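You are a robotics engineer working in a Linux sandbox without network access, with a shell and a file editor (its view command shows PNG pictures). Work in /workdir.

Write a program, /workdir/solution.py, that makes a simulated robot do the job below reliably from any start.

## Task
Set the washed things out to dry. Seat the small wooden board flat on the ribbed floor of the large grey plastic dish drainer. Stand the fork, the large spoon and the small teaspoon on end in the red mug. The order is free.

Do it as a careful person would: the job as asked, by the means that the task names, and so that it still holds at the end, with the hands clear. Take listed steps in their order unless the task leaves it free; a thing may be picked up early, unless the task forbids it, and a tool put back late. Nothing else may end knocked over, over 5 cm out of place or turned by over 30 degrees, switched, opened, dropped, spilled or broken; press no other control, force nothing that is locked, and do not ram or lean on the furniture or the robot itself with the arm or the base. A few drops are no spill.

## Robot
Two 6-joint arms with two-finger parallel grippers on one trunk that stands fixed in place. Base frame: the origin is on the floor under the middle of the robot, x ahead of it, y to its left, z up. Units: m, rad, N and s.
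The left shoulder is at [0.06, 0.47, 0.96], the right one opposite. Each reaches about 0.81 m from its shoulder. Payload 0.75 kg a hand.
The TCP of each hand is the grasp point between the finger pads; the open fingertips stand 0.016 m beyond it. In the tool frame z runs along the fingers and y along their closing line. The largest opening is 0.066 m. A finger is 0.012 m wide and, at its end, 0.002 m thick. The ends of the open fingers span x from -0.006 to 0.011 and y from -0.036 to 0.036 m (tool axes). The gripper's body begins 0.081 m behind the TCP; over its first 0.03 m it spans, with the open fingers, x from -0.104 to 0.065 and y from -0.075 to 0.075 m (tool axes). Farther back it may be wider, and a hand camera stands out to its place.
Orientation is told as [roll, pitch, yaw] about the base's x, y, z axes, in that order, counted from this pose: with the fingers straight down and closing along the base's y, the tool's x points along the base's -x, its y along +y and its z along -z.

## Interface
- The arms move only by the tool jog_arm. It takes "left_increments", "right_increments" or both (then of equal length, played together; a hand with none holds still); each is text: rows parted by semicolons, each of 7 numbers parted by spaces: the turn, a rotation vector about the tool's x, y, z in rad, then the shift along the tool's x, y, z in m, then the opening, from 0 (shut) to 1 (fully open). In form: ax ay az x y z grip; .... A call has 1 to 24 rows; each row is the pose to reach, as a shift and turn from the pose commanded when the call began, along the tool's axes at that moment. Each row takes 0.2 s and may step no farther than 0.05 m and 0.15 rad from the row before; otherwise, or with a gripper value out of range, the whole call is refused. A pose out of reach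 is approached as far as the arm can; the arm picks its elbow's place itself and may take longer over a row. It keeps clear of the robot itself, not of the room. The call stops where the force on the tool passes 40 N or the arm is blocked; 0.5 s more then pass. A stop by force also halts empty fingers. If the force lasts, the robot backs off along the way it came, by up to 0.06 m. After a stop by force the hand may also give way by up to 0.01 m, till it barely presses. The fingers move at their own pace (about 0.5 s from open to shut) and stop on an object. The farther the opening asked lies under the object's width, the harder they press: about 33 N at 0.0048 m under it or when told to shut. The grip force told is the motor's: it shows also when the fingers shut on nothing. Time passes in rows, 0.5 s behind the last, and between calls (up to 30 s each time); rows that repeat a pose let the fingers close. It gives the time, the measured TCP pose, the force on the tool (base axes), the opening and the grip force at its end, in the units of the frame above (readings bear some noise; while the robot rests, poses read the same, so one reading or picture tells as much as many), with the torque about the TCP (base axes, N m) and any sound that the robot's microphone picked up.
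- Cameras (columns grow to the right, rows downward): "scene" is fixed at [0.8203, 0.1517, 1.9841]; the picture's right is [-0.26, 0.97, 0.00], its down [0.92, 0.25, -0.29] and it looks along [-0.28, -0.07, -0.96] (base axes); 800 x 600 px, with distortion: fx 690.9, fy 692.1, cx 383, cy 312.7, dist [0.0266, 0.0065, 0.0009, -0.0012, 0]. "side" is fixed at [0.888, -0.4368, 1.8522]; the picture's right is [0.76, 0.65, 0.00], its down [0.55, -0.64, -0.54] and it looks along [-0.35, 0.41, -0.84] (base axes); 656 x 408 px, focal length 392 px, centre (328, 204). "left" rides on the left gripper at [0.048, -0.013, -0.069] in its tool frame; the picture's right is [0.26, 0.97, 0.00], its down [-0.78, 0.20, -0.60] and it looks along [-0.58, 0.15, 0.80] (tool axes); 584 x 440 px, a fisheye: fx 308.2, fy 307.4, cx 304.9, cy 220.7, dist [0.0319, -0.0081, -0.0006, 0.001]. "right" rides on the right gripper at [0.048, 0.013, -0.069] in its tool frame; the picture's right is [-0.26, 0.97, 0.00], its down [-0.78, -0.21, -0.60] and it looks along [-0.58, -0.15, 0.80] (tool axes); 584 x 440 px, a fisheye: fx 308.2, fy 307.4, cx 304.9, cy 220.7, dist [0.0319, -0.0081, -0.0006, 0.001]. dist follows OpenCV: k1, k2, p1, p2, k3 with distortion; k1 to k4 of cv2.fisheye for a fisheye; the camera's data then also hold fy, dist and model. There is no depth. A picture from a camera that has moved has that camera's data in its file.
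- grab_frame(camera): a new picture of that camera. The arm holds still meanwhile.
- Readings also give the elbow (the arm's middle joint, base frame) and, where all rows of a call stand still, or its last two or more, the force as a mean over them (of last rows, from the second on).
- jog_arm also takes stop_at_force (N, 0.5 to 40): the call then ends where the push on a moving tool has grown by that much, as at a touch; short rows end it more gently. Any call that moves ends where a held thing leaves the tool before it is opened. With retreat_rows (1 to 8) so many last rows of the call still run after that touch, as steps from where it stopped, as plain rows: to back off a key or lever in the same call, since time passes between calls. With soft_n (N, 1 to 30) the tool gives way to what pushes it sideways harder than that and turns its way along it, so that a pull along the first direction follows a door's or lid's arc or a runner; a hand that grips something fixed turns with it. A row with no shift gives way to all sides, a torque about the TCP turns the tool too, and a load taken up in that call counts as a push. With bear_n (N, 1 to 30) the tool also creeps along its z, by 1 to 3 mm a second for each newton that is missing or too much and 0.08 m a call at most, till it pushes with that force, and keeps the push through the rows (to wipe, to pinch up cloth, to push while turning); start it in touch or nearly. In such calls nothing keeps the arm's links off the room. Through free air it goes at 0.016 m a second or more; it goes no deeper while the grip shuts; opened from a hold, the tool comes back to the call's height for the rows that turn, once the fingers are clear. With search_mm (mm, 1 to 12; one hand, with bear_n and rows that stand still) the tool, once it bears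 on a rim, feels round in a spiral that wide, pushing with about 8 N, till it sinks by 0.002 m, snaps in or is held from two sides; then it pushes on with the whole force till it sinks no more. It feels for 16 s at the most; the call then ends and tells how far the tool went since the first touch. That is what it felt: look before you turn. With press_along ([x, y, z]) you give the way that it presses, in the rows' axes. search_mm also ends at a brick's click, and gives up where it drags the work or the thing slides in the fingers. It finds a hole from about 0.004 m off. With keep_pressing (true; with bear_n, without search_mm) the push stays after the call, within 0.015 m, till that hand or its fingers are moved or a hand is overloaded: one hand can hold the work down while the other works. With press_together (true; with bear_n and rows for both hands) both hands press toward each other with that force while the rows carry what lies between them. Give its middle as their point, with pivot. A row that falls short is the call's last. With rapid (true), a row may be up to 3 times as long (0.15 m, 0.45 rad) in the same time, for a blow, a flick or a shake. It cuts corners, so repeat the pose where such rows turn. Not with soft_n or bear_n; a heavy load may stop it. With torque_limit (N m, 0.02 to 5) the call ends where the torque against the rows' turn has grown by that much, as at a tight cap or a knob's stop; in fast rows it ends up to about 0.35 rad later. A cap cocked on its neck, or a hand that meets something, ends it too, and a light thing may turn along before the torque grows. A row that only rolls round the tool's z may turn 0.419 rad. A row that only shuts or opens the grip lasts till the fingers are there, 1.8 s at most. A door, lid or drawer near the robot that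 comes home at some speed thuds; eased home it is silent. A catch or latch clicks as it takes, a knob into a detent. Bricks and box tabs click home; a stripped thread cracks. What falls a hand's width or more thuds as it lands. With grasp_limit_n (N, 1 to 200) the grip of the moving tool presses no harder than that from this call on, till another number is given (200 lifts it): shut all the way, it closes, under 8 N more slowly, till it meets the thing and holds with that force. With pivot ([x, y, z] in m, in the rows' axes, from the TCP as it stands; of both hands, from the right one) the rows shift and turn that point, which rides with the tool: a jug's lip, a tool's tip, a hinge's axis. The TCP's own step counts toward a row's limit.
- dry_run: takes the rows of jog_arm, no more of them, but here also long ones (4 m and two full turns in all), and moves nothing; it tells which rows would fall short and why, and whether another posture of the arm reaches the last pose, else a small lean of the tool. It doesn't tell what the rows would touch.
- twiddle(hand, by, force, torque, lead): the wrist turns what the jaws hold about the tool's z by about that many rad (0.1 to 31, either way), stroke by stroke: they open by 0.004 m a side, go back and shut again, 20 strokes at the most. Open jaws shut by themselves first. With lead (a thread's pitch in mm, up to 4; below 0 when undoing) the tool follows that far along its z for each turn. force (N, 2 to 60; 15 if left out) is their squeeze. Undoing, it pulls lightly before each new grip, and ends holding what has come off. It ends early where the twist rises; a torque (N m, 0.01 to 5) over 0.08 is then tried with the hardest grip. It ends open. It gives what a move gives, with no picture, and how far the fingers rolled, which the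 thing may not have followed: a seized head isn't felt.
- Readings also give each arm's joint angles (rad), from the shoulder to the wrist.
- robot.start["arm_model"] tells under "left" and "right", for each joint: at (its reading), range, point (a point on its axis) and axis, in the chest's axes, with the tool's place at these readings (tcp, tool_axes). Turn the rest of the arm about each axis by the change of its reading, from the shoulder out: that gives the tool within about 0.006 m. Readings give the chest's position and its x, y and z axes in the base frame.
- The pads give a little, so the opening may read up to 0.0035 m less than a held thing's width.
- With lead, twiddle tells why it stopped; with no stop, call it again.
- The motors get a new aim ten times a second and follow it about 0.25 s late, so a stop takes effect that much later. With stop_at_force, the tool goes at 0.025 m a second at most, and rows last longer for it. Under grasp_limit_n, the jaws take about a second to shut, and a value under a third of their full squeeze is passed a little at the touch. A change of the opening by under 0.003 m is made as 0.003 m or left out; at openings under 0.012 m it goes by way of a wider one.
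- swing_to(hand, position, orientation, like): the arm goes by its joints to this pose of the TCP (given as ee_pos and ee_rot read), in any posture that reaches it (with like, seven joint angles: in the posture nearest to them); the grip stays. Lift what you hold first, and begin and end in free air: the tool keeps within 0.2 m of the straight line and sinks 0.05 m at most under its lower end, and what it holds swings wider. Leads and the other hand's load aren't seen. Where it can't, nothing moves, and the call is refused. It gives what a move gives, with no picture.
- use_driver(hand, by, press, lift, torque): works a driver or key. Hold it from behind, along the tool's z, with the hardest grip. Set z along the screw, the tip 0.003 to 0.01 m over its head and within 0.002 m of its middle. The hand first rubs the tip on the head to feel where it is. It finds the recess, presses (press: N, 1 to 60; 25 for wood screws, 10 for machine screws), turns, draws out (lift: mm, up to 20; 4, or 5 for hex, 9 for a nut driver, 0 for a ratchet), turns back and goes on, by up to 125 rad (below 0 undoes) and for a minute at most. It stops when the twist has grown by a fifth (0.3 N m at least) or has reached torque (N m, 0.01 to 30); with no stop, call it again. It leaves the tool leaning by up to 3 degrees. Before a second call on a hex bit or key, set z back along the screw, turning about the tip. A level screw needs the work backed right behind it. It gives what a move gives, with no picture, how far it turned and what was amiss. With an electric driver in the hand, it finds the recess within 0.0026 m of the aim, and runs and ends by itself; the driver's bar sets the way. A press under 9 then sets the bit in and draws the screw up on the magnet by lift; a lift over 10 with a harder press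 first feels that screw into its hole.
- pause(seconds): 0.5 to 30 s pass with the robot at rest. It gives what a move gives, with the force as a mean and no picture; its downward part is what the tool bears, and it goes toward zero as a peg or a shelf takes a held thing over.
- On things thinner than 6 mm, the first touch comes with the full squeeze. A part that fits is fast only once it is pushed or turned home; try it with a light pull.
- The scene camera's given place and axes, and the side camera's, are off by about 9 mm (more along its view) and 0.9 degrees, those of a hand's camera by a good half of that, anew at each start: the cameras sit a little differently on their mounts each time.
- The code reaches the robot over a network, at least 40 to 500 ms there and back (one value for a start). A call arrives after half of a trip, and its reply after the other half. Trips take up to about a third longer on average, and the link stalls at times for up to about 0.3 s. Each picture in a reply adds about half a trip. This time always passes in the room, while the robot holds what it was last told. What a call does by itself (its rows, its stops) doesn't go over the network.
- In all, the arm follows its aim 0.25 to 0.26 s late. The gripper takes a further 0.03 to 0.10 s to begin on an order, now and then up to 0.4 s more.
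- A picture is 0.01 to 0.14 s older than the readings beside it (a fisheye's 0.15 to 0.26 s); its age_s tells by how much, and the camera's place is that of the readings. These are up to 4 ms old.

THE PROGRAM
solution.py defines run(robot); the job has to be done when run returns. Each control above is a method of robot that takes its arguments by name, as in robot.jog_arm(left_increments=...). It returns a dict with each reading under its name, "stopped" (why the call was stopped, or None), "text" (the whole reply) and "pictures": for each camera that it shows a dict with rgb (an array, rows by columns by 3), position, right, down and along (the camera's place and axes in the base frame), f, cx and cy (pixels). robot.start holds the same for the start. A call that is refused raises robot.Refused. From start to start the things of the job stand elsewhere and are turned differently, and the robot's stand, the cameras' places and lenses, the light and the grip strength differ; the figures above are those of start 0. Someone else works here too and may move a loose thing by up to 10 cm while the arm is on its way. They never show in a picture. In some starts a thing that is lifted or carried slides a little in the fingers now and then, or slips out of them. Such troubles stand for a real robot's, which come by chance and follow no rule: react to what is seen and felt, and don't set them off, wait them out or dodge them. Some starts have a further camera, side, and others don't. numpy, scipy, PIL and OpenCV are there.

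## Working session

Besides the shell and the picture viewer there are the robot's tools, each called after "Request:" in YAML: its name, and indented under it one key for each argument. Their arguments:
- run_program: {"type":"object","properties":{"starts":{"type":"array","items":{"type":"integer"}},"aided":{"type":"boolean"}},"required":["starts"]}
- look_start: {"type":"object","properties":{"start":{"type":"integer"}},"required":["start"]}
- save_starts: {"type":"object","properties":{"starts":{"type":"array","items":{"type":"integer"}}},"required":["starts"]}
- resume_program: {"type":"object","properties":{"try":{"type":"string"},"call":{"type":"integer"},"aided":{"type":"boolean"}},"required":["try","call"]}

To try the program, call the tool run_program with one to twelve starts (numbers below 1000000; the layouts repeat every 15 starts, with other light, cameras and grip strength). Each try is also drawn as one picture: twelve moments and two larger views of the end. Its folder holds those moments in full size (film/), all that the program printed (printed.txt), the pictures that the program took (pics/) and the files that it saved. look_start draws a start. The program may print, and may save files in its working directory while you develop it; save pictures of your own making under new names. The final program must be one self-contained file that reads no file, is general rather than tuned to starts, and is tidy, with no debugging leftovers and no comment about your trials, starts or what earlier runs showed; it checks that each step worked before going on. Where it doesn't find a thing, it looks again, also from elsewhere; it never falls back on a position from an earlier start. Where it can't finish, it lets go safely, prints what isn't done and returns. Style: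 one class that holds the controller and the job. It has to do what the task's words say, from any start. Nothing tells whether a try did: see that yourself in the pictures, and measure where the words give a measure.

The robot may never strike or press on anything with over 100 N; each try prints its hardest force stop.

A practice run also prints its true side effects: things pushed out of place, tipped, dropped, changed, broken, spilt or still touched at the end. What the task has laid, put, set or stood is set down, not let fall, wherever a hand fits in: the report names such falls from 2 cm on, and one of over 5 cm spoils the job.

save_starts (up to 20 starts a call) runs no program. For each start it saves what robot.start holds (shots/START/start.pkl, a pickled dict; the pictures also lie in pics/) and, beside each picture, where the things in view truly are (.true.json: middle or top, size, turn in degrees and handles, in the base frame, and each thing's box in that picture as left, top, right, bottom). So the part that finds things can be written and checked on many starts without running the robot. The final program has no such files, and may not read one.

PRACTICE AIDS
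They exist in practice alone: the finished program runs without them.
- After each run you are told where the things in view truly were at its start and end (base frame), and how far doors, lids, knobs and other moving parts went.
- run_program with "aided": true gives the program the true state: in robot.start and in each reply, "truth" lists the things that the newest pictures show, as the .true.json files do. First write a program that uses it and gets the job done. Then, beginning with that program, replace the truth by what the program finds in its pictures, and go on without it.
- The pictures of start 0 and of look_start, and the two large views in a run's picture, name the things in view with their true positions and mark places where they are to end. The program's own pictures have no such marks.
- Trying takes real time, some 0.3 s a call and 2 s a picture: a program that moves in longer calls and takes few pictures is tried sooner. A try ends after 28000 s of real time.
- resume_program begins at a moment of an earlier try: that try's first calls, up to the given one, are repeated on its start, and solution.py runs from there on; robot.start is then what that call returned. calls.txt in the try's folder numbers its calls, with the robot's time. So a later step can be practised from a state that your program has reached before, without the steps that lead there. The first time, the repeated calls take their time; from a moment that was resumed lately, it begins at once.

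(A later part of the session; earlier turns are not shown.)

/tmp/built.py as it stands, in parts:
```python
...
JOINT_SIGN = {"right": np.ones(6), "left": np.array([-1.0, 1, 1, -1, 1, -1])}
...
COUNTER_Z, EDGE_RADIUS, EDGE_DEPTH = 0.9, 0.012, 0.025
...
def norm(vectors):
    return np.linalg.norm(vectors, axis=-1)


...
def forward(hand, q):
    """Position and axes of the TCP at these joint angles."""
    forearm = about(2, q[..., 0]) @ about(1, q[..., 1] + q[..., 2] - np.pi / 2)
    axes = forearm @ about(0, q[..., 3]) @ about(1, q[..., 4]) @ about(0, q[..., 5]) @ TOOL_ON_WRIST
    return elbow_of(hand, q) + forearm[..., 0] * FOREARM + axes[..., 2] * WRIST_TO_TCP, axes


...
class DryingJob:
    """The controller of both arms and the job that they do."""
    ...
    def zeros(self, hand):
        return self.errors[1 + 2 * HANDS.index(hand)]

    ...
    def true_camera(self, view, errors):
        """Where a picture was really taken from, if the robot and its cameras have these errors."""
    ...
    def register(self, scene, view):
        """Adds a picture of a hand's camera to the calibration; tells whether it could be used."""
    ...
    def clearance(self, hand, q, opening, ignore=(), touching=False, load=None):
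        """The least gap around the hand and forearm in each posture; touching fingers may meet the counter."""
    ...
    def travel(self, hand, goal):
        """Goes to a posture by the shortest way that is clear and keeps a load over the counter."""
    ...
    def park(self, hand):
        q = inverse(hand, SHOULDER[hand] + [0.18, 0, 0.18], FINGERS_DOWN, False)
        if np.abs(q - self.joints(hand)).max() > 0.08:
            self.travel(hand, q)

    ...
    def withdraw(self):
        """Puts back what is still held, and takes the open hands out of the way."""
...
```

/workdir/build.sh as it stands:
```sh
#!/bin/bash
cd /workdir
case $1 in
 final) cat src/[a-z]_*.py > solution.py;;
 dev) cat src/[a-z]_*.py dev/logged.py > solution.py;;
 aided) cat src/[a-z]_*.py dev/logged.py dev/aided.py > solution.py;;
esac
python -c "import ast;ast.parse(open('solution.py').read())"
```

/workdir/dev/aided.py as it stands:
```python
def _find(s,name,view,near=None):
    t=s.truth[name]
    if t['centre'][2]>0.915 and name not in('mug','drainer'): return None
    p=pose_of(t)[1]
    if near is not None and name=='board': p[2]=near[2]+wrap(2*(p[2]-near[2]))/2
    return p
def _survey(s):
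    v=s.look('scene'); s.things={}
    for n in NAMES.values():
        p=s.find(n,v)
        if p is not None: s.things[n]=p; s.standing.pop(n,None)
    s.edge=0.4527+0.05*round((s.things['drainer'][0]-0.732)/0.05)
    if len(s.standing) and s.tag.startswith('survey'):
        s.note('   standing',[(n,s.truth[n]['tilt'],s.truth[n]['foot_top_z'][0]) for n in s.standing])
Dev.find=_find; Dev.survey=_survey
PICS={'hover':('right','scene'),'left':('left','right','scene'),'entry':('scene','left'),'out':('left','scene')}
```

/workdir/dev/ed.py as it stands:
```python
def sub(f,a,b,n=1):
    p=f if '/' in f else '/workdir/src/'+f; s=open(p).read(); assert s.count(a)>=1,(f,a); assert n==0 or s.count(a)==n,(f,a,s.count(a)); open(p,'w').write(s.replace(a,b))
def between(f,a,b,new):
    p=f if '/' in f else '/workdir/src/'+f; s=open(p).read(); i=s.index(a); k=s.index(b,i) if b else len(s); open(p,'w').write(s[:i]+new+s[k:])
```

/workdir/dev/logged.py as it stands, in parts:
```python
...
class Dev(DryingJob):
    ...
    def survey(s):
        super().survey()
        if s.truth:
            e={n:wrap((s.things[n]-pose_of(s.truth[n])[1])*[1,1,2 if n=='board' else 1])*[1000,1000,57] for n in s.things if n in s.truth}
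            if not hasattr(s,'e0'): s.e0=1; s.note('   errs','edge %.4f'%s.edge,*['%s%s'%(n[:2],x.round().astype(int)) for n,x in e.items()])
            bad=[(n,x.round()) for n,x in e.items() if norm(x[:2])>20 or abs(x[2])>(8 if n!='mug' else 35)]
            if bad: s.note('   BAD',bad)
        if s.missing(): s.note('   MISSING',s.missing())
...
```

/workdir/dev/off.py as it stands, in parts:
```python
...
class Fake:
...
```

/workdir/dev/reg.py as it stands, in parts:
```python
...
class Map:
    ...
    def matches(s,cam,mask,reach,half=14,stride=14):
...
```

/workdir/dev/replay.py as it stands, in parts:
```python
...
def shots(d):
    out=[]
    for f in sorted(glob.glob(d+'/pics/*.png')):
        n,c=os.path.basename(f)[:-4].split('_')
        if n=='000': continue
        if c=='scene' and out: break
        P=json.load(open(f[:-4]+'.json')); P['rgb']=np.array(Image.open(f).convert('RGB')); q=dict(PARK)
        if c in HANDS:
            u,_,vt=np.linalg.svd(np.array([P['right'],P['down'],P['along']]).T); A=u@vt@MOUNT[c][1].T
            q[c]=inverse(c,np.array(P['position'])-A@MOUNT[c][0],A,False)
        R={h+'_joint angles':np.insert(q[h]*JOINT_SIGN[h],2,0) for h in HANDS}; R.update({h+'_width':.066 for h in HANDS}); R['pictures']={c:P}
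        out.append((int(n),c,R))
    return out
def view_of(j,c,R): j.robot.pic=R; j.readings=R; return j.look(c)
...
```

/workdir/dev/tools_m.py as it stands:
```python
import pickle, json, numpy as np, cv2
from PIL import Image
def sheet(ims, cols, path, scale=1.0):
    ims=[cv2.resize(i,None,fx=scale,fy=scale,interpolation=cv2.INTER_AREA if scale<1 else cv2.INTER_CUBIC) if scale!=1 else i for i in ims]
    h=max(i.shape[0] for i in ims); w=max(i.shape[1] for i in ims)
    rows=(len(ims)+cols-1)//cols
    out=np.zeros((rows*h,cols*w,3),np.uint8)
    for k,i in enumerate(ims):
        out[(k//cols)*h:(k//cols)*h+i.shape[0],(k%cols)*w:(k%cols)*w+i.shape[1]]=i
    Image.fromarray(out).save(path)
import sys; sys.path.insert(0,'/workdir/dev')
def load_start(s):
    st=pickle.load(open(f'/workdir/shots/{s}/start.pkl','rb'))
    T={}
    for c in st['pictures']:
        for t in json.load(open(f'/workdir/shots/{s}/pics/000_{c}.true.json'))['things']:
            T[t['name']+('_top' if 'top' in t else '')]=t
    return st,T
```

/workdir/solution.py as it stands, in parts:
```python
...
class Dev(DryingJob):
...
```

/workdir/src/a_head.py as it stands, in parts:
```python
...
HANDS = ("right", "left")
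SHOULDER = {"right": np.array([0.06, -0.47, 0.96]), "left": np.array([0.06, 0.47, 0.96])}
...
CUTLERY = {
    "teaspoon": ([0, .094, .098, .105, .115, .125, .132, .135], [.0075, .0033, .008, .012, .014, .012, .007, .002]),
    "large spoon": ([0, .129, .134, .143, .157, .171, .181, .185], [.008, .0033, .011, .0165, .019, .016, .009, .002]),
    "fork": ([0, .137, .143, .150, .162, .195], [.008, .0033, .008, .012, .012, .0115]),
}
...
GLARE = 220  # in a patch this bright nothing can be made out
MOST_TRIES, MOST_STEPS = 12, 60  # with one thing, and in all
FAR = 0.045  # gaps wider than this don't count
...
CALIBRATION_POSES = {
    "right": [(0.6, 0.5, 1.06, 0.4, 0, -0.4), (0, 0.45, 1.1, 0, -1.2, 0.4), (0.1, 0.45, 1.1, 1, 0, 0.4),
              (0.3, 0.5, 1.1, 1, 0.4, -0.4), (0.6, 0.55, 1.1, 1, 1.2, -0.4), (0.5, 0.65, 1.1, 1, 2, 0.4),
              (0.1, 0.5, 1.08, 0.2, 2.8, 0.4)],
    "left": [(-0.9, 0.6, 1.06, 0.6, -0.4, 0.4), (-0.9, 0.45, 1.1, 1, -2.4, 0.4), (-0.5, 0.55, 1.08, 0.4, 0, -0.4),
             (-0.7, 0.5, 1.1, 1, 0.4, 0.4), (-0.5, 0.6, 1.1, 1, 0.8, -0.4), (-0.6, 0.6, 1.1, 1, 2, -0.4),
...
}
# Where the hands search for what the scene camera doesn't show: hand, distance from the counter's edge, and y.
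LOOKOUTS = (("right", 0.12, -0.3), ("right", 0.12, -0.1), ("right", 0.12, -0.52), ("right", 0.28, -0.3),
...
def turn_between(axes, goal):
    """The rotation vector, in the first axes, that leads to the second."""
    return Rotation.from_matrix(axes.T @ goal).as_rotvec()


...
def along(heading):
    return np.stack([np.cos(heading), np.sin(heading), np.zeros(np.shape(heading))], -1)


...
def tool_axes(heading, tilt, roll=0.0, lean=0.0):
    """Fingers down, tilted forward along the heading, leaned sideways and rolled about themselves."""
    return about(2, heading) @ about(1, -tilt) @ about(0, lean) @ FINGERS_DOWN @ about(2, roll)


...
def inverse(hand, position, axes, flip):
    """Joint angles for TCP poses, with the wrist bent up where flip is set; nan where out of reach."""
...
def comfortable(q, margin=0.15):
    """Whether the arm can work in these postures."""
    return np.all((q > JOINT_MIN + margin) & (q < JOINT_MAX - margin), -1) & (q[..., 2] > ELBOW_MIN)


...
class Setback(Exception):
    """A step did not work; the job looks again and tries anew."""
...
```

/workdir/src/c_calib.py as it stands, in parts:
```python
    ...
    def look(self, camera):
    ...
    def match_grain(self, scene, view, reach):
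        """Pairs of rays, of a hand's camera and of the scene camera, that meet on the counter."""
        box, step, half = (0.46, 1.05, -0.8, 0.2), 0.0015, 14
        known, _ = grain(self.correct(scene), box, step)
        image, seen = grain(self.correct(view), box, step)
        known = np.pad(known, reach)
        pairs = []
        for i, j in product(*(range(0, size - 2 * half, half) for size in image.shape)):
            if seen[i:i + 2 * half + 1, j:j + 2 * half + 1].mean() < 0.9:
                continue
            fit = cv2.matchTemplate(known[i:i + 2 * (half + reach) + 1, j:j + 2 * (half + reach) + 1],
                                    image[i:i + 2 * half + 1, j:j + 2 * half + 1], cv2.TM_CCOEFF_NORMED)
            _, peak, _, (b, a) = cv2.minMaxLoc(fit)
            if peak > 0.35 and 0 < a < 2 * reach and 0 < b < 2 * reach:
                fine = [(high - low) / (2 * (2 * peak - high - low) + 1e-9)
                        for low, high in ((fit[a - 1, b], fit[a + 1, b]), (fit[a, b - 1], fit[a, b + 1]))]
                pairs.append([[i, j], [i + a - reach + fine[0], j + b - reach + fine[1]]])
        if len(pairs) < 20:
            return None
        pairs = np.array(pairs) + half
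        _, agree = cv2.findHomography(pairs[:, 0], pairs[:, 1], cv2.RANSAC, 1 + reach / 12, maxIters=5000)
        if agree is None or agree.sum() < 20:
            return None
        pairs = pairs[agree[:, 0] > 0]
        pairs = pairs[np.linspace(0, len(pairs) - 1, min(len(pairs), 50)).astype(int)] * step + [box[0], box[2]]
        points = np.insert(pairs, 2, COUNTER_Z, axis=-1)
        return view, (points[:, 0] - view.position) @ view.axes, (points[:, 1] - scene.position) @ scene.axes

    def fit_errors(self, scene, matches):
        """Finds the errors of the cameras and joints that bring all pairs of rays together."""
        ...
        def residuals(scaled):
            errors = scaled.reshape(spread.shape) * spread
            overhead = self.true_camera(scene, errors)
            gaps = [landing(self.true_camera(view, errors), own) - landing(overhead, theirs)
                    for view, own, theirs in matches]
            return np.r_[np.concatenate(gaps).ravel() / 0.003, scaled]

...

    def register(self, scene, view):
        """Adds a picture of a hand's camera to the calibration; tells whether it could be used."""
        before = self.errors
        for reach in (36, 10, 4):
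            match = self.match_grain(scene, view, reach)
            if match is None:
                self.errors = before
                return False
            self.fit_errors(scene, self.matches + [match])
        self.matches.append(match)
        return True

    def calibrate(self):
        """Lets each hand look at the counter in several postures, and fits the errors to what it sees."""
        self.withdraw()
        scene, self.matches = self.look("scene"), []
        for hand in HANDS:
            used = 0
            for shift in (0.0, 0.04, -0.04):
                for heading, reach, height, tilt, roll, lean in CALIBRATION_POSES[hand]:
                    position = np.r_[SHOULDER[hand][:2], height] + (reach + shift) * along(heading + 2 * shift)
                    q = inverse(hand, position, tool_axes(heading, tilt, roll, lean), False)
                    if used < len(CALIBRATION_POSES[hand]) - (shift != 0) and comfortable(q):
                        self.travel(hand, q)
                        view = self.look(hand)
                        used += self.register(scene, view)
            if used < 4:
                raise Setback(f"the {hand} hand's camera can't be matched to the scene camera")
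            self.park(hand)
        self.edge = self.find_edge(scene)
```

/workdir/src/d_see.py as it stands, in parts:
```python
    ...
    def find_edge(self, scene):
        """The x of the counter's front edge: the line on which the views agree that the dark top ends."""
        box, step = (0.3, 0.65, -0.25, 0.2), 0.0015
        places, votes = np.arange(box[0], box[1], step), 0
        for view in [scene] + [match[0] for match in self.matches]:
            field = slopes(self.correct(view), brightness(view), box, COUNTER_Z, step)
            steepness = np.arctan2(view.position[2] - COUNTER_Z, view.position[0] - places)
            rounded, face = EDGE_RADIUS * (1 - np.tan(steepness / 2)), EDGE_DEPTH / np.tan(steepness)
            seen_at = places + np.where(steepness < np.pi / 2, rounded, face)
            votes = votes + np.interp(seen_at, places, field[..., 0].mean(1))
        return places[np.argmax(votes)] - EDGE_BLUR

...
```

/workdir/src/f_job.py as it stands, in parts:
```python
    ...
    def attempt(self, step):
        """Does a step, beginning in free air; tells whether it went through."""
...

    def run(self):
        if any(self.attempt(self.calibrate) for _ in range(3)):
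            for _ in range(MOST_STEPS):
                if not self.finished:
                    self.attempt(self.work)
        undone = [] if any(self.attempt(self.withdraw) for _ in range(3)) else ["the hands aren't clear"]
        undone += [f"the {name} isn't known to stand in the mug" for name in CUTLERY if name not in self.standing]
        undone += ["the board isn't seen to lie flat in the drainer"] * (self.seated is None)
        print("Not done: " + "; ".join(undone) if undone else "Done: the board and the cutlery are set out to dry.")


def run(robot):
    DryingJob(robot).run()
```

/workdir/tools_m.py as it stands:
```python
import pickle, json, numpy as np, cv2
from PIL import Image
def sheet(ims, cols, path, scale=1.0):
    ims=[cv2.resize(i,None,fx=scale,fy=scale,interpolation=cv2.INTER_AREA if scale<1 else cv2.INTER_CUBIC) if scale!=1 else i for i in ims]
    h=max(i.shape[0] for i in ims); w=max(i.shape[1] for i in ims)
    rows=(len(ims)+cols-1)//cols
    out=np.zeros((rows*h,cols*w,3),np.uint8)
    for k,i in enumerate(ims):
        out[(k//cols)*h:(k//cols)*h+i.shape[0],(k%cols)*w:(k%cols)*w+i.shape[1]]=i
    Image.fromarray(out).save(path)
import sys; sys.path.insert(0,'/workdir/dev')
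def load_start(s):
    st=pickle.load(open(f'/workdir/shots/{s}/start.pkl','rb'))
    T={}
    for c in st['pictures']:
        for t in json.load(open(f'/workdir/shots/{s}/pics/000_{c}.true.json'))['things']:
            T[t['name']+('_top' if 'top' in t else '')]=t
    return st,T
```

```bash
cd /workdir; export PYTHONPATH=$PYTHONPATH:/workdir; cat > /tmp/st.py <<'E'
import os; os.environ['OMP_NUM_THREADS']=os.environ['OPENBLAS_NUM_THREADS']='1'
import tools_m,sys
from replay import *
cv2.setNumThreads(1)
FH=cv2.findHomography; ST=[]
def fh(a,b,*r,**k):
    H,m=FH(a,b,*r,**k); ST.append('%d/%d'%(0 if m is None else m.sum(),len(a))); return H,m
cv2.findHomography=fh
def gaps(j,scene,m):
    def landing(camera, rays):
        rays = rays @ camera[1].T
        return camera[0][:2] + rays[:, :2] * (COUNTER_Z - camera[0][2]) / rays[:, 2:]
    return norm(landing(j.true_camera(m[0],j.errors),m[1])-landing(j.true_camera(scene,j.errors),m[2]))
def one(d):
    S=shots(d)[:15]; j=DryingJob(Fake(S[0][2])); scene=view_of(j,*S[0][1:]); out=[]; t=time.process_time()
    for n,c,R in S[1:]:
        v=view_of(j,c,R); ST.clear(); ok=j.register(scene,v); out.append((ok,list(ST)))
    g=[np.median(gaps(j,scene,m))*1000 for m in j.matches]
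    return d,out,g,time.process_time()-t,j.errors
if __name__=='__main__':
    from multiprocessing import Pool
    R=Pool(2).map(one,sorted(glob.glob('runs/02[4-7]_*')),1); pickle.dump(R,open('/tmp/st.pkl','wb'))
    for d,out,g,t,e in R:
        fin=[tuple(map(int,s[-1].split('/'))) for ok,s in out if ok]
        print(d[5:],'ok',sum(o for o,_ in out),'R1',*out[0][1],'| L1',out[7][1][:1],'| min final',min(fin),'%.2f'%min(a/b for a,b in fin),'gap %.1f'%max(g),'%.0fs'%t)
E
time python /tmp/st.py
```

```text
024_start30 ok 14 R1 235/311 246/269 243/260 | L1 ['141/208'] | min final (81, 93) 0.81 gap 0.7 13s
024_start31 ok 14 R1 291/348 310/334 303/328 | L1 ['175/208'] | min final (89, 103) 0.83 gap 0.8 13s
024_start33 ok 14 R1 220/341 299/332 302/317 | L1 ['146/184'] | min final (56, 74) 0.76 gap 1.0 13s
025_start32 ok 14 R1 315/366 298/356 295/328 | L1 ['163/199'] | min final (89, 99) 0.86 gap 0.7 13s
025_start34 ok 14 R1 210/326 216/255 215/226 | L1 ['179/224'] | min final (75, 85) 0.77 gap 0.7 12s
025_start35 ok 14 R1 285/350 280/326 282/294 | L1 ['131/212'] | min final (27, 38) 0.64 gap 1.0 12s
025_start36 ok 14 R1 252/312 249/274 239/259 | L1 ['181/263'] | min final (83, 96) 0.84 gap 1.0 12s
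025_start37 ok 14 R1 151/328 252/304 259/276 | L1 ['203/245'] | min final (64, 83) 0.77 gap 0.9 13s
025_start38 ok 14 R1 190/313 285/317 270/300 | L1 ['191/248'] | min final (73, 102) 0.72 gap 1.3 12s
025_start39 ok 14 R1 225/325 237/258 242/251 | L1 ['227/286'] | min final (62, 77) 0.81 gap 0.7 12s
025_start40 ok 14 R1 195/298 253/293 242/273 | L1 ['217/258'] | min final (82, 92) 0.82 gap 0.8 12s
026_start41 ok 2 R1 22/323 26/100 22/47 | L1 ['17/256'] | min final (22, 47) 0.47 gap 2.6 5s
026_start42 ok 14 R1 230/357 238/292 226/252 | L1 ['129/229'] | min final (58, 63) 0.72 gap 0.8 12s
026_start43 ok 14 R1 248/323 223/294 217/258 | L1 ['201/250'] | min final (61, 79) 0.77 gap 1.4 12s
026_start44 ok 14 R1 138/267 191/239 184/210 | L1 ['123/227'] | min final (60, 65) 0.64 gap 1.5 12s
026_start45 ok 14 R1 220/291 226/262 227/245 | L1 ['171/251'] | min final (73, 88) 0.78 gap 0.7 12s
026_start46 ok 14 R1 323/356 309/329 302/317 | L1 ['158/206'] | min final (71, 100) 0.71 gap 0.9 12s
026_start47 ok 14 R1 305/367 300/350 297/324 | L1 ['168/215'] | min final (78, 91) 0.81 gap 0.7 12s
026_start48 ok 14 R1 42/321 82/144 287/305 | L1 ['146/188'] | min final (90, 104) 0.87 gap 1.1 13s
027_start41 ok 13 R1 20/324 19/109 | L1 ['140/215'] | min final (74, 85) 0.86 gap 1.0 12s
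real	2m5.403s
user	3m53.438s
sys	0m9.899s
```

```bash
cd /workdir; export PYTHONPATH=$PYTHONPATH:/workdir; cat > /tmp/e.py <<'E'
import tools_m
from ed import *
C='c_calib.py'
sub(C,'''        """Pairs of rays, of a hand's camera and of the scene camera, that meet on the counter."""''',
'''        """Pairs of rays, of a hand's camera and of the scene camera, that meet on the counter; or None."""''')
sub(C,'''        if len(pairs) < 20:
            return None''','''        if len(pairs) < 15:
            return None''')
sub(C,'''        if agree is None or agree.sum() < 20:''','''        if agree is None or agree.sum() < 15:''')
sub(C,'''        return view, (points[:, 0] - view.position) @ view.axes, (points[:, 1] - scene.position) @ scene.axes
''','''        return Record(view=view, count=agree.sum(), share=agree.mean(), own=(points[:, 0] - view.position) @ view.axes,
                      overhead=(points[:, 1] - scene.position) @ scene.axes)
''')
sub(C,'''            gaps = [landing(self.true_camera(view, errors), own) - landing(overhead, theirs)
                    for view, own, theirs in matches]''','''            gaps = [landing(self.true_camera(match.view, errors), match.own) - landing(overhead, match.overhead)
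                    for match in matches]''')
between(C,'    def register(self, scene, view):',None,'''    def register(self, scene, view):
        """Adds a picture of a hand's camera to the calibration, if in the end most of its grain falls into place."""
        before, reaches = self.errors, [36, 10, 4]
        for _ in range(6):
            match = self.match_grain(scene, view, reaches[0])
            if match is None:
                break
            self.fit_errors(scene, self.matches + [match])
            if match.share > AGREEMENT:
                reaches.pop(0)
            if not reaches:
                self.matches.append(match)
                return True
        self.errors = before
        return False

    def calibrate(self):
        """Lets each hand look at the counter in several postures, and fits the errors to what it sees."""
        self.withdraw()
        self.errors, self.matches = np.zeros_like(self.errors), []
        scene = self.look("scene")
        for hand in HANDS:
            poses, unmatched, before = CALIBRATION_POSES[hand], [], len(self.matches)
            for shift, (heading, reach, height, tilt, roll, lean) in product((0.0, 0.04, -0.04), poses):
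                if len(self.matches) - before >= len(poses) - (shift != 0):
                    break
                position = np.r_[SHOULDER[hand][:2], height] + (reach + shift) * along(heading + 2 * shift)
                q = inverse(hand, position, tool_axes(heading, tilt, roll, lean), False)
                if comfortable(q) and self.clearance(hand, q, 1.0) > 0.015:
                    self.travel(hand, q)
                    unmatched.append(self.look(hand))
                    if self.register(scene, unmatched[-1]):
                        unmatched = [view for view in unmatched[:-1] if not self.register(scene, view)]
            if len(self.matches) - before < 4:
                raise Setback(f"the {hand} hand's camera can't be matched to the scene camera")
            self.park(hand)
        self.edge = self.find_edge(scene)
''')
sub('d_see.py','[match[0] for match in self.matches]','[match.view for match in self.matches]')
sub('a_head.py','''# Where the hands search''','''AGREEMENT = 0.55  # the share of the matched patches of grain that must fit together
# Where the hands search''')
E
python /tmp/e.py; cat > /tmp/cap.py <<'E'
import os; os.environ['OMP_NUM_THREADS']=os.environ['OPENBLAS_NUM_THREADS']='1'
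import tools_m,sys
from replay import *
cv2.setNumThreads(1)
E_={r[0]:r[4] for r in pickle.load(open('/tmp/st.pkl','rb'))}
def one(d):
    S=shots(d)[:15]; rng=np.random.default_rng(int(d[-2:])); out=np.zeros((14,3),int)
    for k,(n,c,R) in enumerate(S[1:]):
        for t in range(3):
            j=DryingJob(Fake(S[0][2])); scene=view_of(j,*S[0][1:]); v=view_of(j,c,R); row=1+2*HANDS.index(c)
            j.errors=E_[d].copy(); ref=j.true_camera(v,j.errors)
            w=rng.normal(size=3); j.errors[row,3:]+=w/norm(w)*np.radians(9); j.errors[row,0]+=rng.normal()*.025; j.errors[0]+=rng.normal(size=6)*[.006,.006,.009,.01,.01,.01]
            ok=j.register(scene,v); got=j.true_camera(v,j.errors)
            good=norm(turn_between(ref[1],got[1]))<.035 and norm(ref[0]-got[0])<.025
            out[k,0 if ok and good else 1 if ok else 2]+=1
    return out
if __name__=='__main__':
    from multiprocessing import Pool
    R=Pool(2).map(one,[d for d in sorted(E_) if d[-2:] in('30','33','35','38','43','44','46','48')],1); print('good/false/none per pose'); print(np.sum(R,0).T)
    j=DryingJob(Fake(shots('runs/024_start30')[0][2])); j.readings=j.robot.start
    for h in HANDS: print(h,[round(float(j.clearance(h,inverse(h,np.r_[SHOULDER[h][:2],p[2]]+p[1]*along(p[0]),tool_axes(p[0],*p[3:]),False),1.0)),3) for p in CALIBRATION_POSES[h]])
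E
time python /tmp/cap.py
```

```text
good/false/none per pose
[[17 23 15 10 18 21 12 16 11  9 13  6 13  8]
 [ 0  0  0  0  0  0  1  0  0  0  0  0  0  0]
 [ 7  1  9 14  6  3 11  8 13 15 11 18 11 16]]
right [0.038, 0.045, 0.045, 0.045, 0.045, 0.045, 0.045]
left [0.045, 0.045, 0.045, 0.045, 0.045, 0.045, 0.045]
real	2m12.662s
user	4m1.597s
sys	0m16.175s
```

```bash
cd /workdir; export PYTHONPATH=$PYTHONPATH:/workdir; cat > dev/calsim.py <<'E'
"the real calibrate() on stored pictures, with made-up extra joint errors"
import os; os.environ['OMP_NUM_THREADS']=os.environ['OPENBLAS_NUM_THREADS']='1'
import tools_m,sys
from replay import *
cv2.setNumThreads(1)
E_={r[0]:r[4] for r in pickle.load(open('/tmp/st.pkl','rb'))}; E_['runs/026_start41']=E_['runs/027_start41']
class J(DryingJob):
    def withdraw(s): pass
    def park(s,h): pass
    def travel(s,h,q): pass
    def clearance(s,*a): return 1
    def look(s,c):
        if not s.S[c]: raise Setback('out of pictures')
        s.robot.pic=s.readings=s.S[c].pop(0); s.taken+=1; return super().look(c)
def one(a):
    d,size,seed=a; S=shots(d); rng=np.random.default_rng(seed); D={}
    for h in HANDS:
        w=rng.normal(size=3); D[h]=np.zeros(6)
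        if size: D[h][3:]=w/norm(w)*np.radians(size)-E_[d][1+2*HANDS.index(h),3:]; D[h][0]=rng.normal()*.02
    j=J(Fake(S[0][2])); j.S={c:[] for c in('scene',*HANDS)}; j.taken=0
    for n,c,R in S:
        if c in HANDS:
            q=np.array(R[c+'_joint angles'])[[0,1,3,4,5,6]]*JOINT_SIGN[c]-D[c]; p,A=forward(c,q); P=R['pictures'][c]
            R[c+'_joint angles']=np.insert(q*JOINT_SIGN[c],2,0); P['position']=p+A@MOUNT[c][0]; P['right'],P['down'],P['along']=(A@MOUNT[c][1]).T
        j.S[c].append(R)
    try: j.calibrate()
    except Setback as e: return d[5:],size,'FAIL',str(e),len(j.matches)
    dev=[np.abs(j.zeros(h)-D[h]-E_[d][1+2*HANDS.index(h)]).max()*57 for h in HANDS]
    return d[5:],size,j.taken,len(j.matches),'dev %.1f %.1f'%tuple(dev),'edge %.4f'%j.edge
if __name__=='__main__':
    from multiprocessing import Pool
    ds=sorted(E_); jobs=[('runs/026_start41',0,0),('runs/027_start41',0,0),('runs/026_start48',0,0),('runs/025_start35',0,0)]+[(d,9,k) for k,d in enumerate(ds)]
    for r in Pool(2).map(one,jobs,1): print(*r)
E
time python dev/calsim.py
```

```text
026_start41 0 15 14 dev 0.0 0.1 edge 0.4530
027_start41 0 15 14 dev 0.0 0.0 edge 0.4530
026_start48 0 15 14 dev 0.0 0.0 edge 0.4515
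025_start35 0 FAIL out of pictures 10
024_start30 9 15 14 dev 0.0 0.0 edge 0.4530
024_start31 9 15 14 dev 0.0 0.1 edge 0.4530
024_start33 9 FAIL out of pictures 7
025_start32 9 15 14 dev 0.0 0.1 edge 0.4515
025_start34 9 15 13 dev 0.1 0.0 edge 0.4530
025_start35 9 FAIL out of pictures 10
025_start36 9 FAIL out of pictures 7
025_start37 9 15 14 dev 0.1 0.0 edge 0.4590
025_start38 9 15 14 dev 0.1 0.1 edge 0.4515
025_start39 9 FAIL out of pictures 5
025_start40 9 15 14 dev 0.2 0.0 edge 0.4605
026_start41 9 15 14 dev 0.0 0.1 edge 0.4530
026_start42 9 15 13 dev 0.1 0.1 edge 0.4500
026_start43 9 15 13 dev 0.1 0.1 edge 0.4485
026_start44 9 FAIL out of pictures 6
026_start45 9 15 14 dev 0.1 0.2 edge 0.4530
026_start46 9 15 14 dev 0.0 0.1 edge 0.4530
026_start47 9 15 14 dev 0.1 0.1 edge 0.4515
026_start48 9 FAIL out of pictures 7
027_start41 9 FAIL out of pictures 7
real	2m53.256s
user	5m25.909s
sys	0m14.673s
```

```bash
cd /workdir; export PYTHONPATH=$PYTHONPATH:/workdir; cat > /tmp/e.py <<'E'
import tools_m
from ed import *
C='c_calib.py'
between(C,'    def register(self, scene, view):','    def calibrate(self):','''    def register(self, scene, view):
        """Adds a picture of a hand's camera to the calibration, if in the end most of its grain falls into place.

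        A hand's first picture has to fit more widely, and is tried from several guesses at the wrist's errors.
        """
        before, first = self.errors, all(match.view.camera != view.camera for match in self.matches)
        for guess in WRIST_GUESSES if first else WRIST_GUESSES[:1]:
            self.errors = before.copy()
            self.zeros(view.camera)[3:] += guess
            for reach in (36, 24, 10, 4) if first else (36, 10, 4):
                match = self.match_grain(scene, view, reach)
                if match is None:
                    break
                self.fit_errors(scene, self.matches + [match])
            if match and match.share > AGREEMENT and (match.count > 60 or not first):
                self.matches.append(match)
                return True
        self.errors = before
        return False

''')
sub(C,'len(pairs) < 15','len(pairs) < 20'); sub(C,'agree.sum() < 15','agree.sum() < 20')
sub('a_head.py','''AGREEMENT = 0.55''','''WRIST_GUESSES = 0.09 * np.r_[np.zeros((1, 3)), np.eye(3), -np.eye(3)]
AGREEMENT = 0.55''')
E
python /tmp/e.py; time python dev/calsim.py
```

```text
026_start41 0 15 14 dev 0.0 0.1 edge 0.4530
027_start41 0 15 14 dev 0.0 0.0 edge 0.4530
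026_start48 0 15 14 dev 0.0 0.0 edge 0.4515
025_start35 0 15 14 dev 0.0 0.0 edge 0.4470
024_start30 9 15 14 dev 0.0 0.0 edge 0.4530
024_start31 9 15 14 dev 0.0 0.1 edge 0.4530
024_start33 9 15 14 dev 0.0 0.1 edge 0.4515
025_start32 9 15 14 dev 0.0 0.1 edge 0.4515
025_start34 9 15 14 dev 0.1 0.1 edge 0.4530
025_start35 9 15 14 dev 0.0 0.0 edge 0.4470
025_start36 9 15 14 dev 0.2 0.0 edge 0.4515
025_start37 9 15 14 dev 0.1 0.0 edge 0.4590
025_start38 9 15 14 dev 0.1 0.1 edge 0.4515
025_start39 9 15 14 dev 0.1 0.1 edge 0.4515
025_start40 9 15 14 dev 0.2 0.0 edge 0.4605
026_start41 9 15 14 dev 0.0 0.2 edge 0.4530
026_start42 9 15 14 dev 0.1 0.1 edge 0.4500
026_start43 9 15 14 dev 0.1 0.1 edge 0.4485
026_start44 9 15 14 dev 0.1 0.1 edge 0.5040
026_start45 9 15 14 dev 0.0 0.2 edge 0.4530
026_start46 9 15 14 dev 0.0 0.1 edge 0.4530
026_start47 9 15 14 dev 0.1 0.1 edge 0.4515
026_start48 9 15 14 dev 0.1 0.1 edge 0.4515
027_start41 9 15 14 dev 0.0 0.1 edge 0.4530
real	2m52.506s
user	5m19.012s
sys	0m14.932s
```

```bash
cd /workdir; export PYTHONPATH=$PYTHONPATH:/workdir; cat > /tmp/e.py <<'E'
import tools_m
from ed import *
J='f_job.py'
between(J,'    def run(self):','\n\ndef run(robot)','''    def undone(self):
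        pieces = [f"the {name} isn't known to stand in the mug" for name in CUTLERY if name not in self.standing]
        return pieces + ["the board isn't seen to lie flat in the drainer"] * (self.seated is None)

    def run(self):
        """Calibrates and works till there is no next step, and begins afresh if that leaves something undone."""
        for _ in range(MOST_ROUNDS):
            if self.undone() and self.attempt(self.calibrate):
                self.finished, self.searches, self.tries = False, [], dict.fromkeys(self.tries, 0)
                for _ in range(MOST_STEPS):
                    if not self.finished:
                        self.attempt(self.work)
        clear = any(self.attempt(self.withdraw) for _ in range(3))
        undone = self.undone() + ["the hands aren't clear"] * (not clear)
        print("Not done: " + "; ".join(undone) if undone else "Done: the board and the cutlery are set out to dry.")
''')
sub('a_head.py','''MOST_TRIES, MOST_STEPS = 12, 60  # with one thing, and in all''','''MOST_ROUNDS, MOST_STEPS, MOST_TRIES = 3, 60, 12  # in all; steps in a round; tries at one thing in a round''')
sub('c_calib.py','self.clearance(hand, q, 1.0) > 0.015','self.clearance(hand, q, 1.0) > 0.03')
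E
python /tmp/e.py; ./build.sh dev; cat >> solution.py <<'E'
_u=Dev.undone; _n=[0]
def undone(s):
    _n[0]+=1
    return _u(s) or (['forced'] if _n[0]==2 else [])
Dev.undone=undone
E
tail -22 src/f_job.py
```

```text
            return False
        return True

    def undone(self):
        pieces = [f"the {name} isn't known to stand in the mug" for name in CUTLERY if name not in self.standing]
        return pieces + ["the board isn't seen to lie flat in the drainer"] * (self.seated is None)

    def run(self):
        """Calibrates and works till there is no next step, and begins afresh if that leaves something undone."""
        for _ in range(MOST_ROUNDS):
            if self.undone() and self.attempt(self.calibrate):
                self.finished, self.searches, self.tries = False, [], dict.fromkeys(self.tries, 0)
                for _ in range(MOST_STEPS):
                    if not self.finished:
                        self.attempt(self.work)
        clear = any(self.attempt(self.withdraw) for _ in range(3))
        undone = self.undone() + ["the hands aren't clear"] * (not clear)
        print("Not done: " + "; ".join(undone) if undone else "Done: the board and the cutlery are set out to dry.")


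def run(robot):
    DryingJob(robot).run()
```

Request:
run_program:
  starts: [48]
  aided: true

```text
start 48: the program ran to its end; ended at 455 s after 272 calls; force stops 0; side effects: none; picture: runs/028_start48/film.png
truly, at the start (base frame, m): small board middle [0.557, 0.042, 0.904], turned 71.0 degrees; plastic dish drainer top [0.702, 0.315, 0.92], turned -96.0 degrees; teaspoon middle [0.618, -0.287, 0.904], turned -94.0 degrees; mug top [0.489, -0.183, 0.905], turned 5.0 degrees; fork middle [0.565, -0.463, 0.904], turned -137.0 degrees; dessert spoon middle [0.538, -0.091, 0.904], turned -82.0 degrees; mug middle [0.506, -0.181, 0.946], turned 5.0 degrees; dishwasher power button middle [0.404, -0.225, 0.776], slid to -0.0 (shut 0.0, open 0.003); dishwasher programme dial middle [0.414, 0.02, 0.772], turned to -0.0 degrees (shut 0.0, open 120.0); dishwasher start button middle [0.407, -0.18, 0.753], slid to -0.0 (shut 0.0, open 0.003); dishwasher half load button middle [0.409, -0.142, 0.753], slid to -0.0 (shut 0.0, open 0.003); dishwasher cancel button middle [0.412, -0.105, 0.753], slid to -0.0 (shut 0.0, open 0.003)
truly, at the end (base frame, m): small board middle [0.721, 0.322, 0.924], turned 96.0 degrees; plastic dish drainer top [0.702, 0.315, 0.92], turned -96.0 degrees; teaspoon middle [0.497, -0.17, 0.971], turned 151.0 degrees; mug top [0.489, -0.183, 0.905], turned 5.0 degrees; fork middle [0.477, -0.215, 1.002], turned 161.0 degrees; dessert spoon middle [0.502, -0.157, 0.996], turned 152.0 degrees; sports bottle cap middle [0.08, -0.76, 1.106], turned -170.0 degrees; mixer bottle middle [0.237, -0.786, 1.056], turned -140.0 degrees; sports bottle middle [0.08, -0.76, 1.001], turned -170.0 degrees; mixer bottle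 middle [0.347, -0.838, 1.056], turned -152.0 degrees; mixer bottle cap middle [0.11, -0.87, 1.208], turned -160.0 degrees; drink bottle cap middle [0.427, -0.858, 1.127], turned -150.0 degrees; sports bottle cap middle [0.487, -0.821, 1.106], turned -145.0 degrees; mixer bottle middle [0.11, -0.87, 1.056], turned -160.0 degrees; sports bottle cap middle [0.547, -0.785, 1.106], turned 150.0 degrees; mug middle [0.506, -0.181, 0.946], turned 5.0 degrees
truly, parts that move: dishwasher power button slides from 0 (shut) to 3 (open) mm: -0 at the start, -0 to -0 on the way, -0 at the end; dishwasher programme dial turns from 0 (shut) to 120 (open) degrees: -0 at the start, -0 to -0 on the way, -0 at the end; dishwasher start button slides from 0 (shut) to 3 (open) mm: -0 at the start, -0 to -0 on the way, -0 at the end; dishwasher half load button slides from 0 (shut) to 3 (open) mm: -0 at the start, -0 to -0 on the way, -0 at the end; dishwasher cancel button slides from 0 (shut) to 3 (open) mm: -0 at the start, -0 to -0 on the way, -0 at the end
```

```bash
cd /workdir; cut -c1-150 runs/028_start48/notes.txt | grep -v "hover\| left \["; cut -c1-40 runs/026_start48/calls.txt | sed -n '48,72p' | tr '\n' ';'; ls runs/026_start48/pics | grep png | sed -n '19,28p' | tr '\n' ' '
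```

```text
0 0s calibrate 
50 74s survey 
51 74s    errs edge 0.4515 dr[-3 -2  0] mu[-3  0  5] bo[-3 -1  0] fo[-4  1  1] la[-5  0  0] te[-5  0  0]
51 74s draw board l[-0.07, 0.0, 0.0]
68 110s survey 
69 110s pinch  [3.0, 0.0, 1.57]
79 132s lay 
89 149s    board out [0.721, 0.322, 0.924] 0 0.92  -8.0
90 151s survey 
95 162s take large spoon r[1.0, 0.17, 0.8, 0.0]
107 181s put_down  []
114 194s survey 
115 194s take teaspoon r[1.0, 0.12, 0.0, 0.0]
118 205s    see teaspoon right None 
118 205s Setback: the teaspoon isn't where it was
119 207s survey 
120 207s draw teaspoon r[0.04, -0.07, 0.0]
136 243s survey 
137 243s take large spoon r[1.0, 0.12, 0.2, 0.0]
148 263s stand 
167 290s survey 
168 290s take teaspoon r[1.0, 0.12, 0.3, 3.14]
179 311s stand 
197 337s survey 
198 337s take fork r[1.0, 0.12, 0.2, 0.0]
209 356s stand 
228 383s survey 
229 383s calibrate 
271 454s survey 
272 454s Done: the board and the cutlery are set out to dry.
272 454s END cpu 105 [-1.442  0.064 -0.07   4.107  1.554 -0.716] [ 0.621 -0.058  0.057 -2.01   1.091  2.548]
48 67.5 s grab_frame;49 71.0 s swing_to;50 71.2 s grab_frame;51 83.1 s swing_to;52 84.0 s swing_to;53 85.1 s pause;54 85.1 s grab_frame;55 86.8 s jog_arm;56 87.9 s pause;57 88.0 s grab_frame;58 89.9 s jog_arm;59 90.8 s swing_to;60 92.8 s swing_to;61 94.4 s jog_arm;62 94.5 s grab_frame;63 104.9 s swing_to;64 105.8 s swing_to;65 106.9 s pause;66 107.0 s grab_frame;67 108.7 s jog_arm;68 109.8 s pause;69 109.8 s grab_frame;70 111.5 s jog_arm;71 112.7 s jog_arm;72 117.9 s jog_arm;058_left.png 061_scene.png 066_left.png 069_left.png 075_scene.png 080_left.png 083_left.png 098_scene.png 103_left.png 106_left.png 
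```

```bash
cd /workdir; export PYTHONPATH=$PYTHONPATH:/workdir; ./build.sh final; cp solution.py dev/final_v2.py; md5sum solution.py; awk 'length>120' solution.py | wc -l; python - <<'E'
import tools_m,glob,numpy as np
from PIL import Image
F=sorted(glob.glob('runs/026_start48/pics/*.png')); k=[i for i,f in enumerate(F) if '058_left' in f][0]
print(F[k-2:k+2])
tools_m.sheet([np.array(Image.open(f).convert('RGB').resize((400,300))) for f in F[k-2:k+2]],4,'/tmp/a.png',0.85)
E
```

```text
66e4d8e310b44e4019fc78132f8f942d  solution.py
0
['runs/026_start48/pics/051_left.png', 'runs/026_start48/pics/055_left.png', 'runs/026_start48/pics/058_left.png', 'runs/026_start48/pics/061_scene.png']
```

View /tmp/a.png

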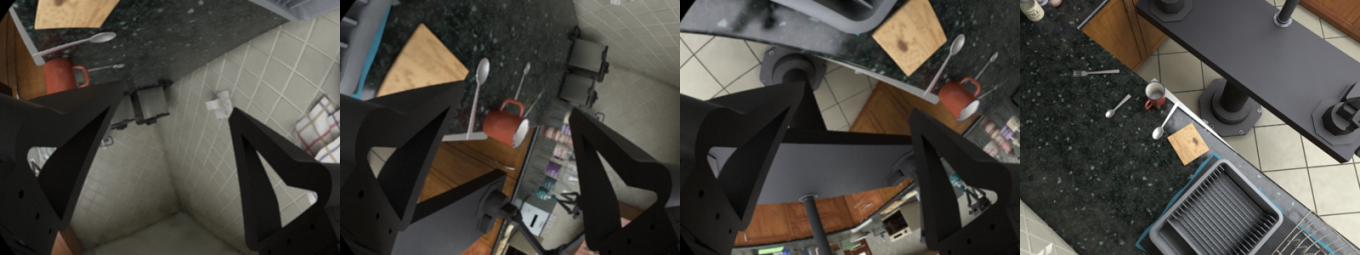

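```bash
cd /workdir; export PYTHONPATH=$PYTHONPATH:/workdir; python - <<'E'
import tools_m,glob,numpy as np
from PIL import Image
tools_m.sheet([np.array(Image.open('runs/026_start48/pics/%s.png'%f).convert('RGB').resize((400,300))) for f in ('061_scene','066_left','069_left','075_scene')],4,'/tmp/a.png',0.85)
E
```

```text
(no output)
```

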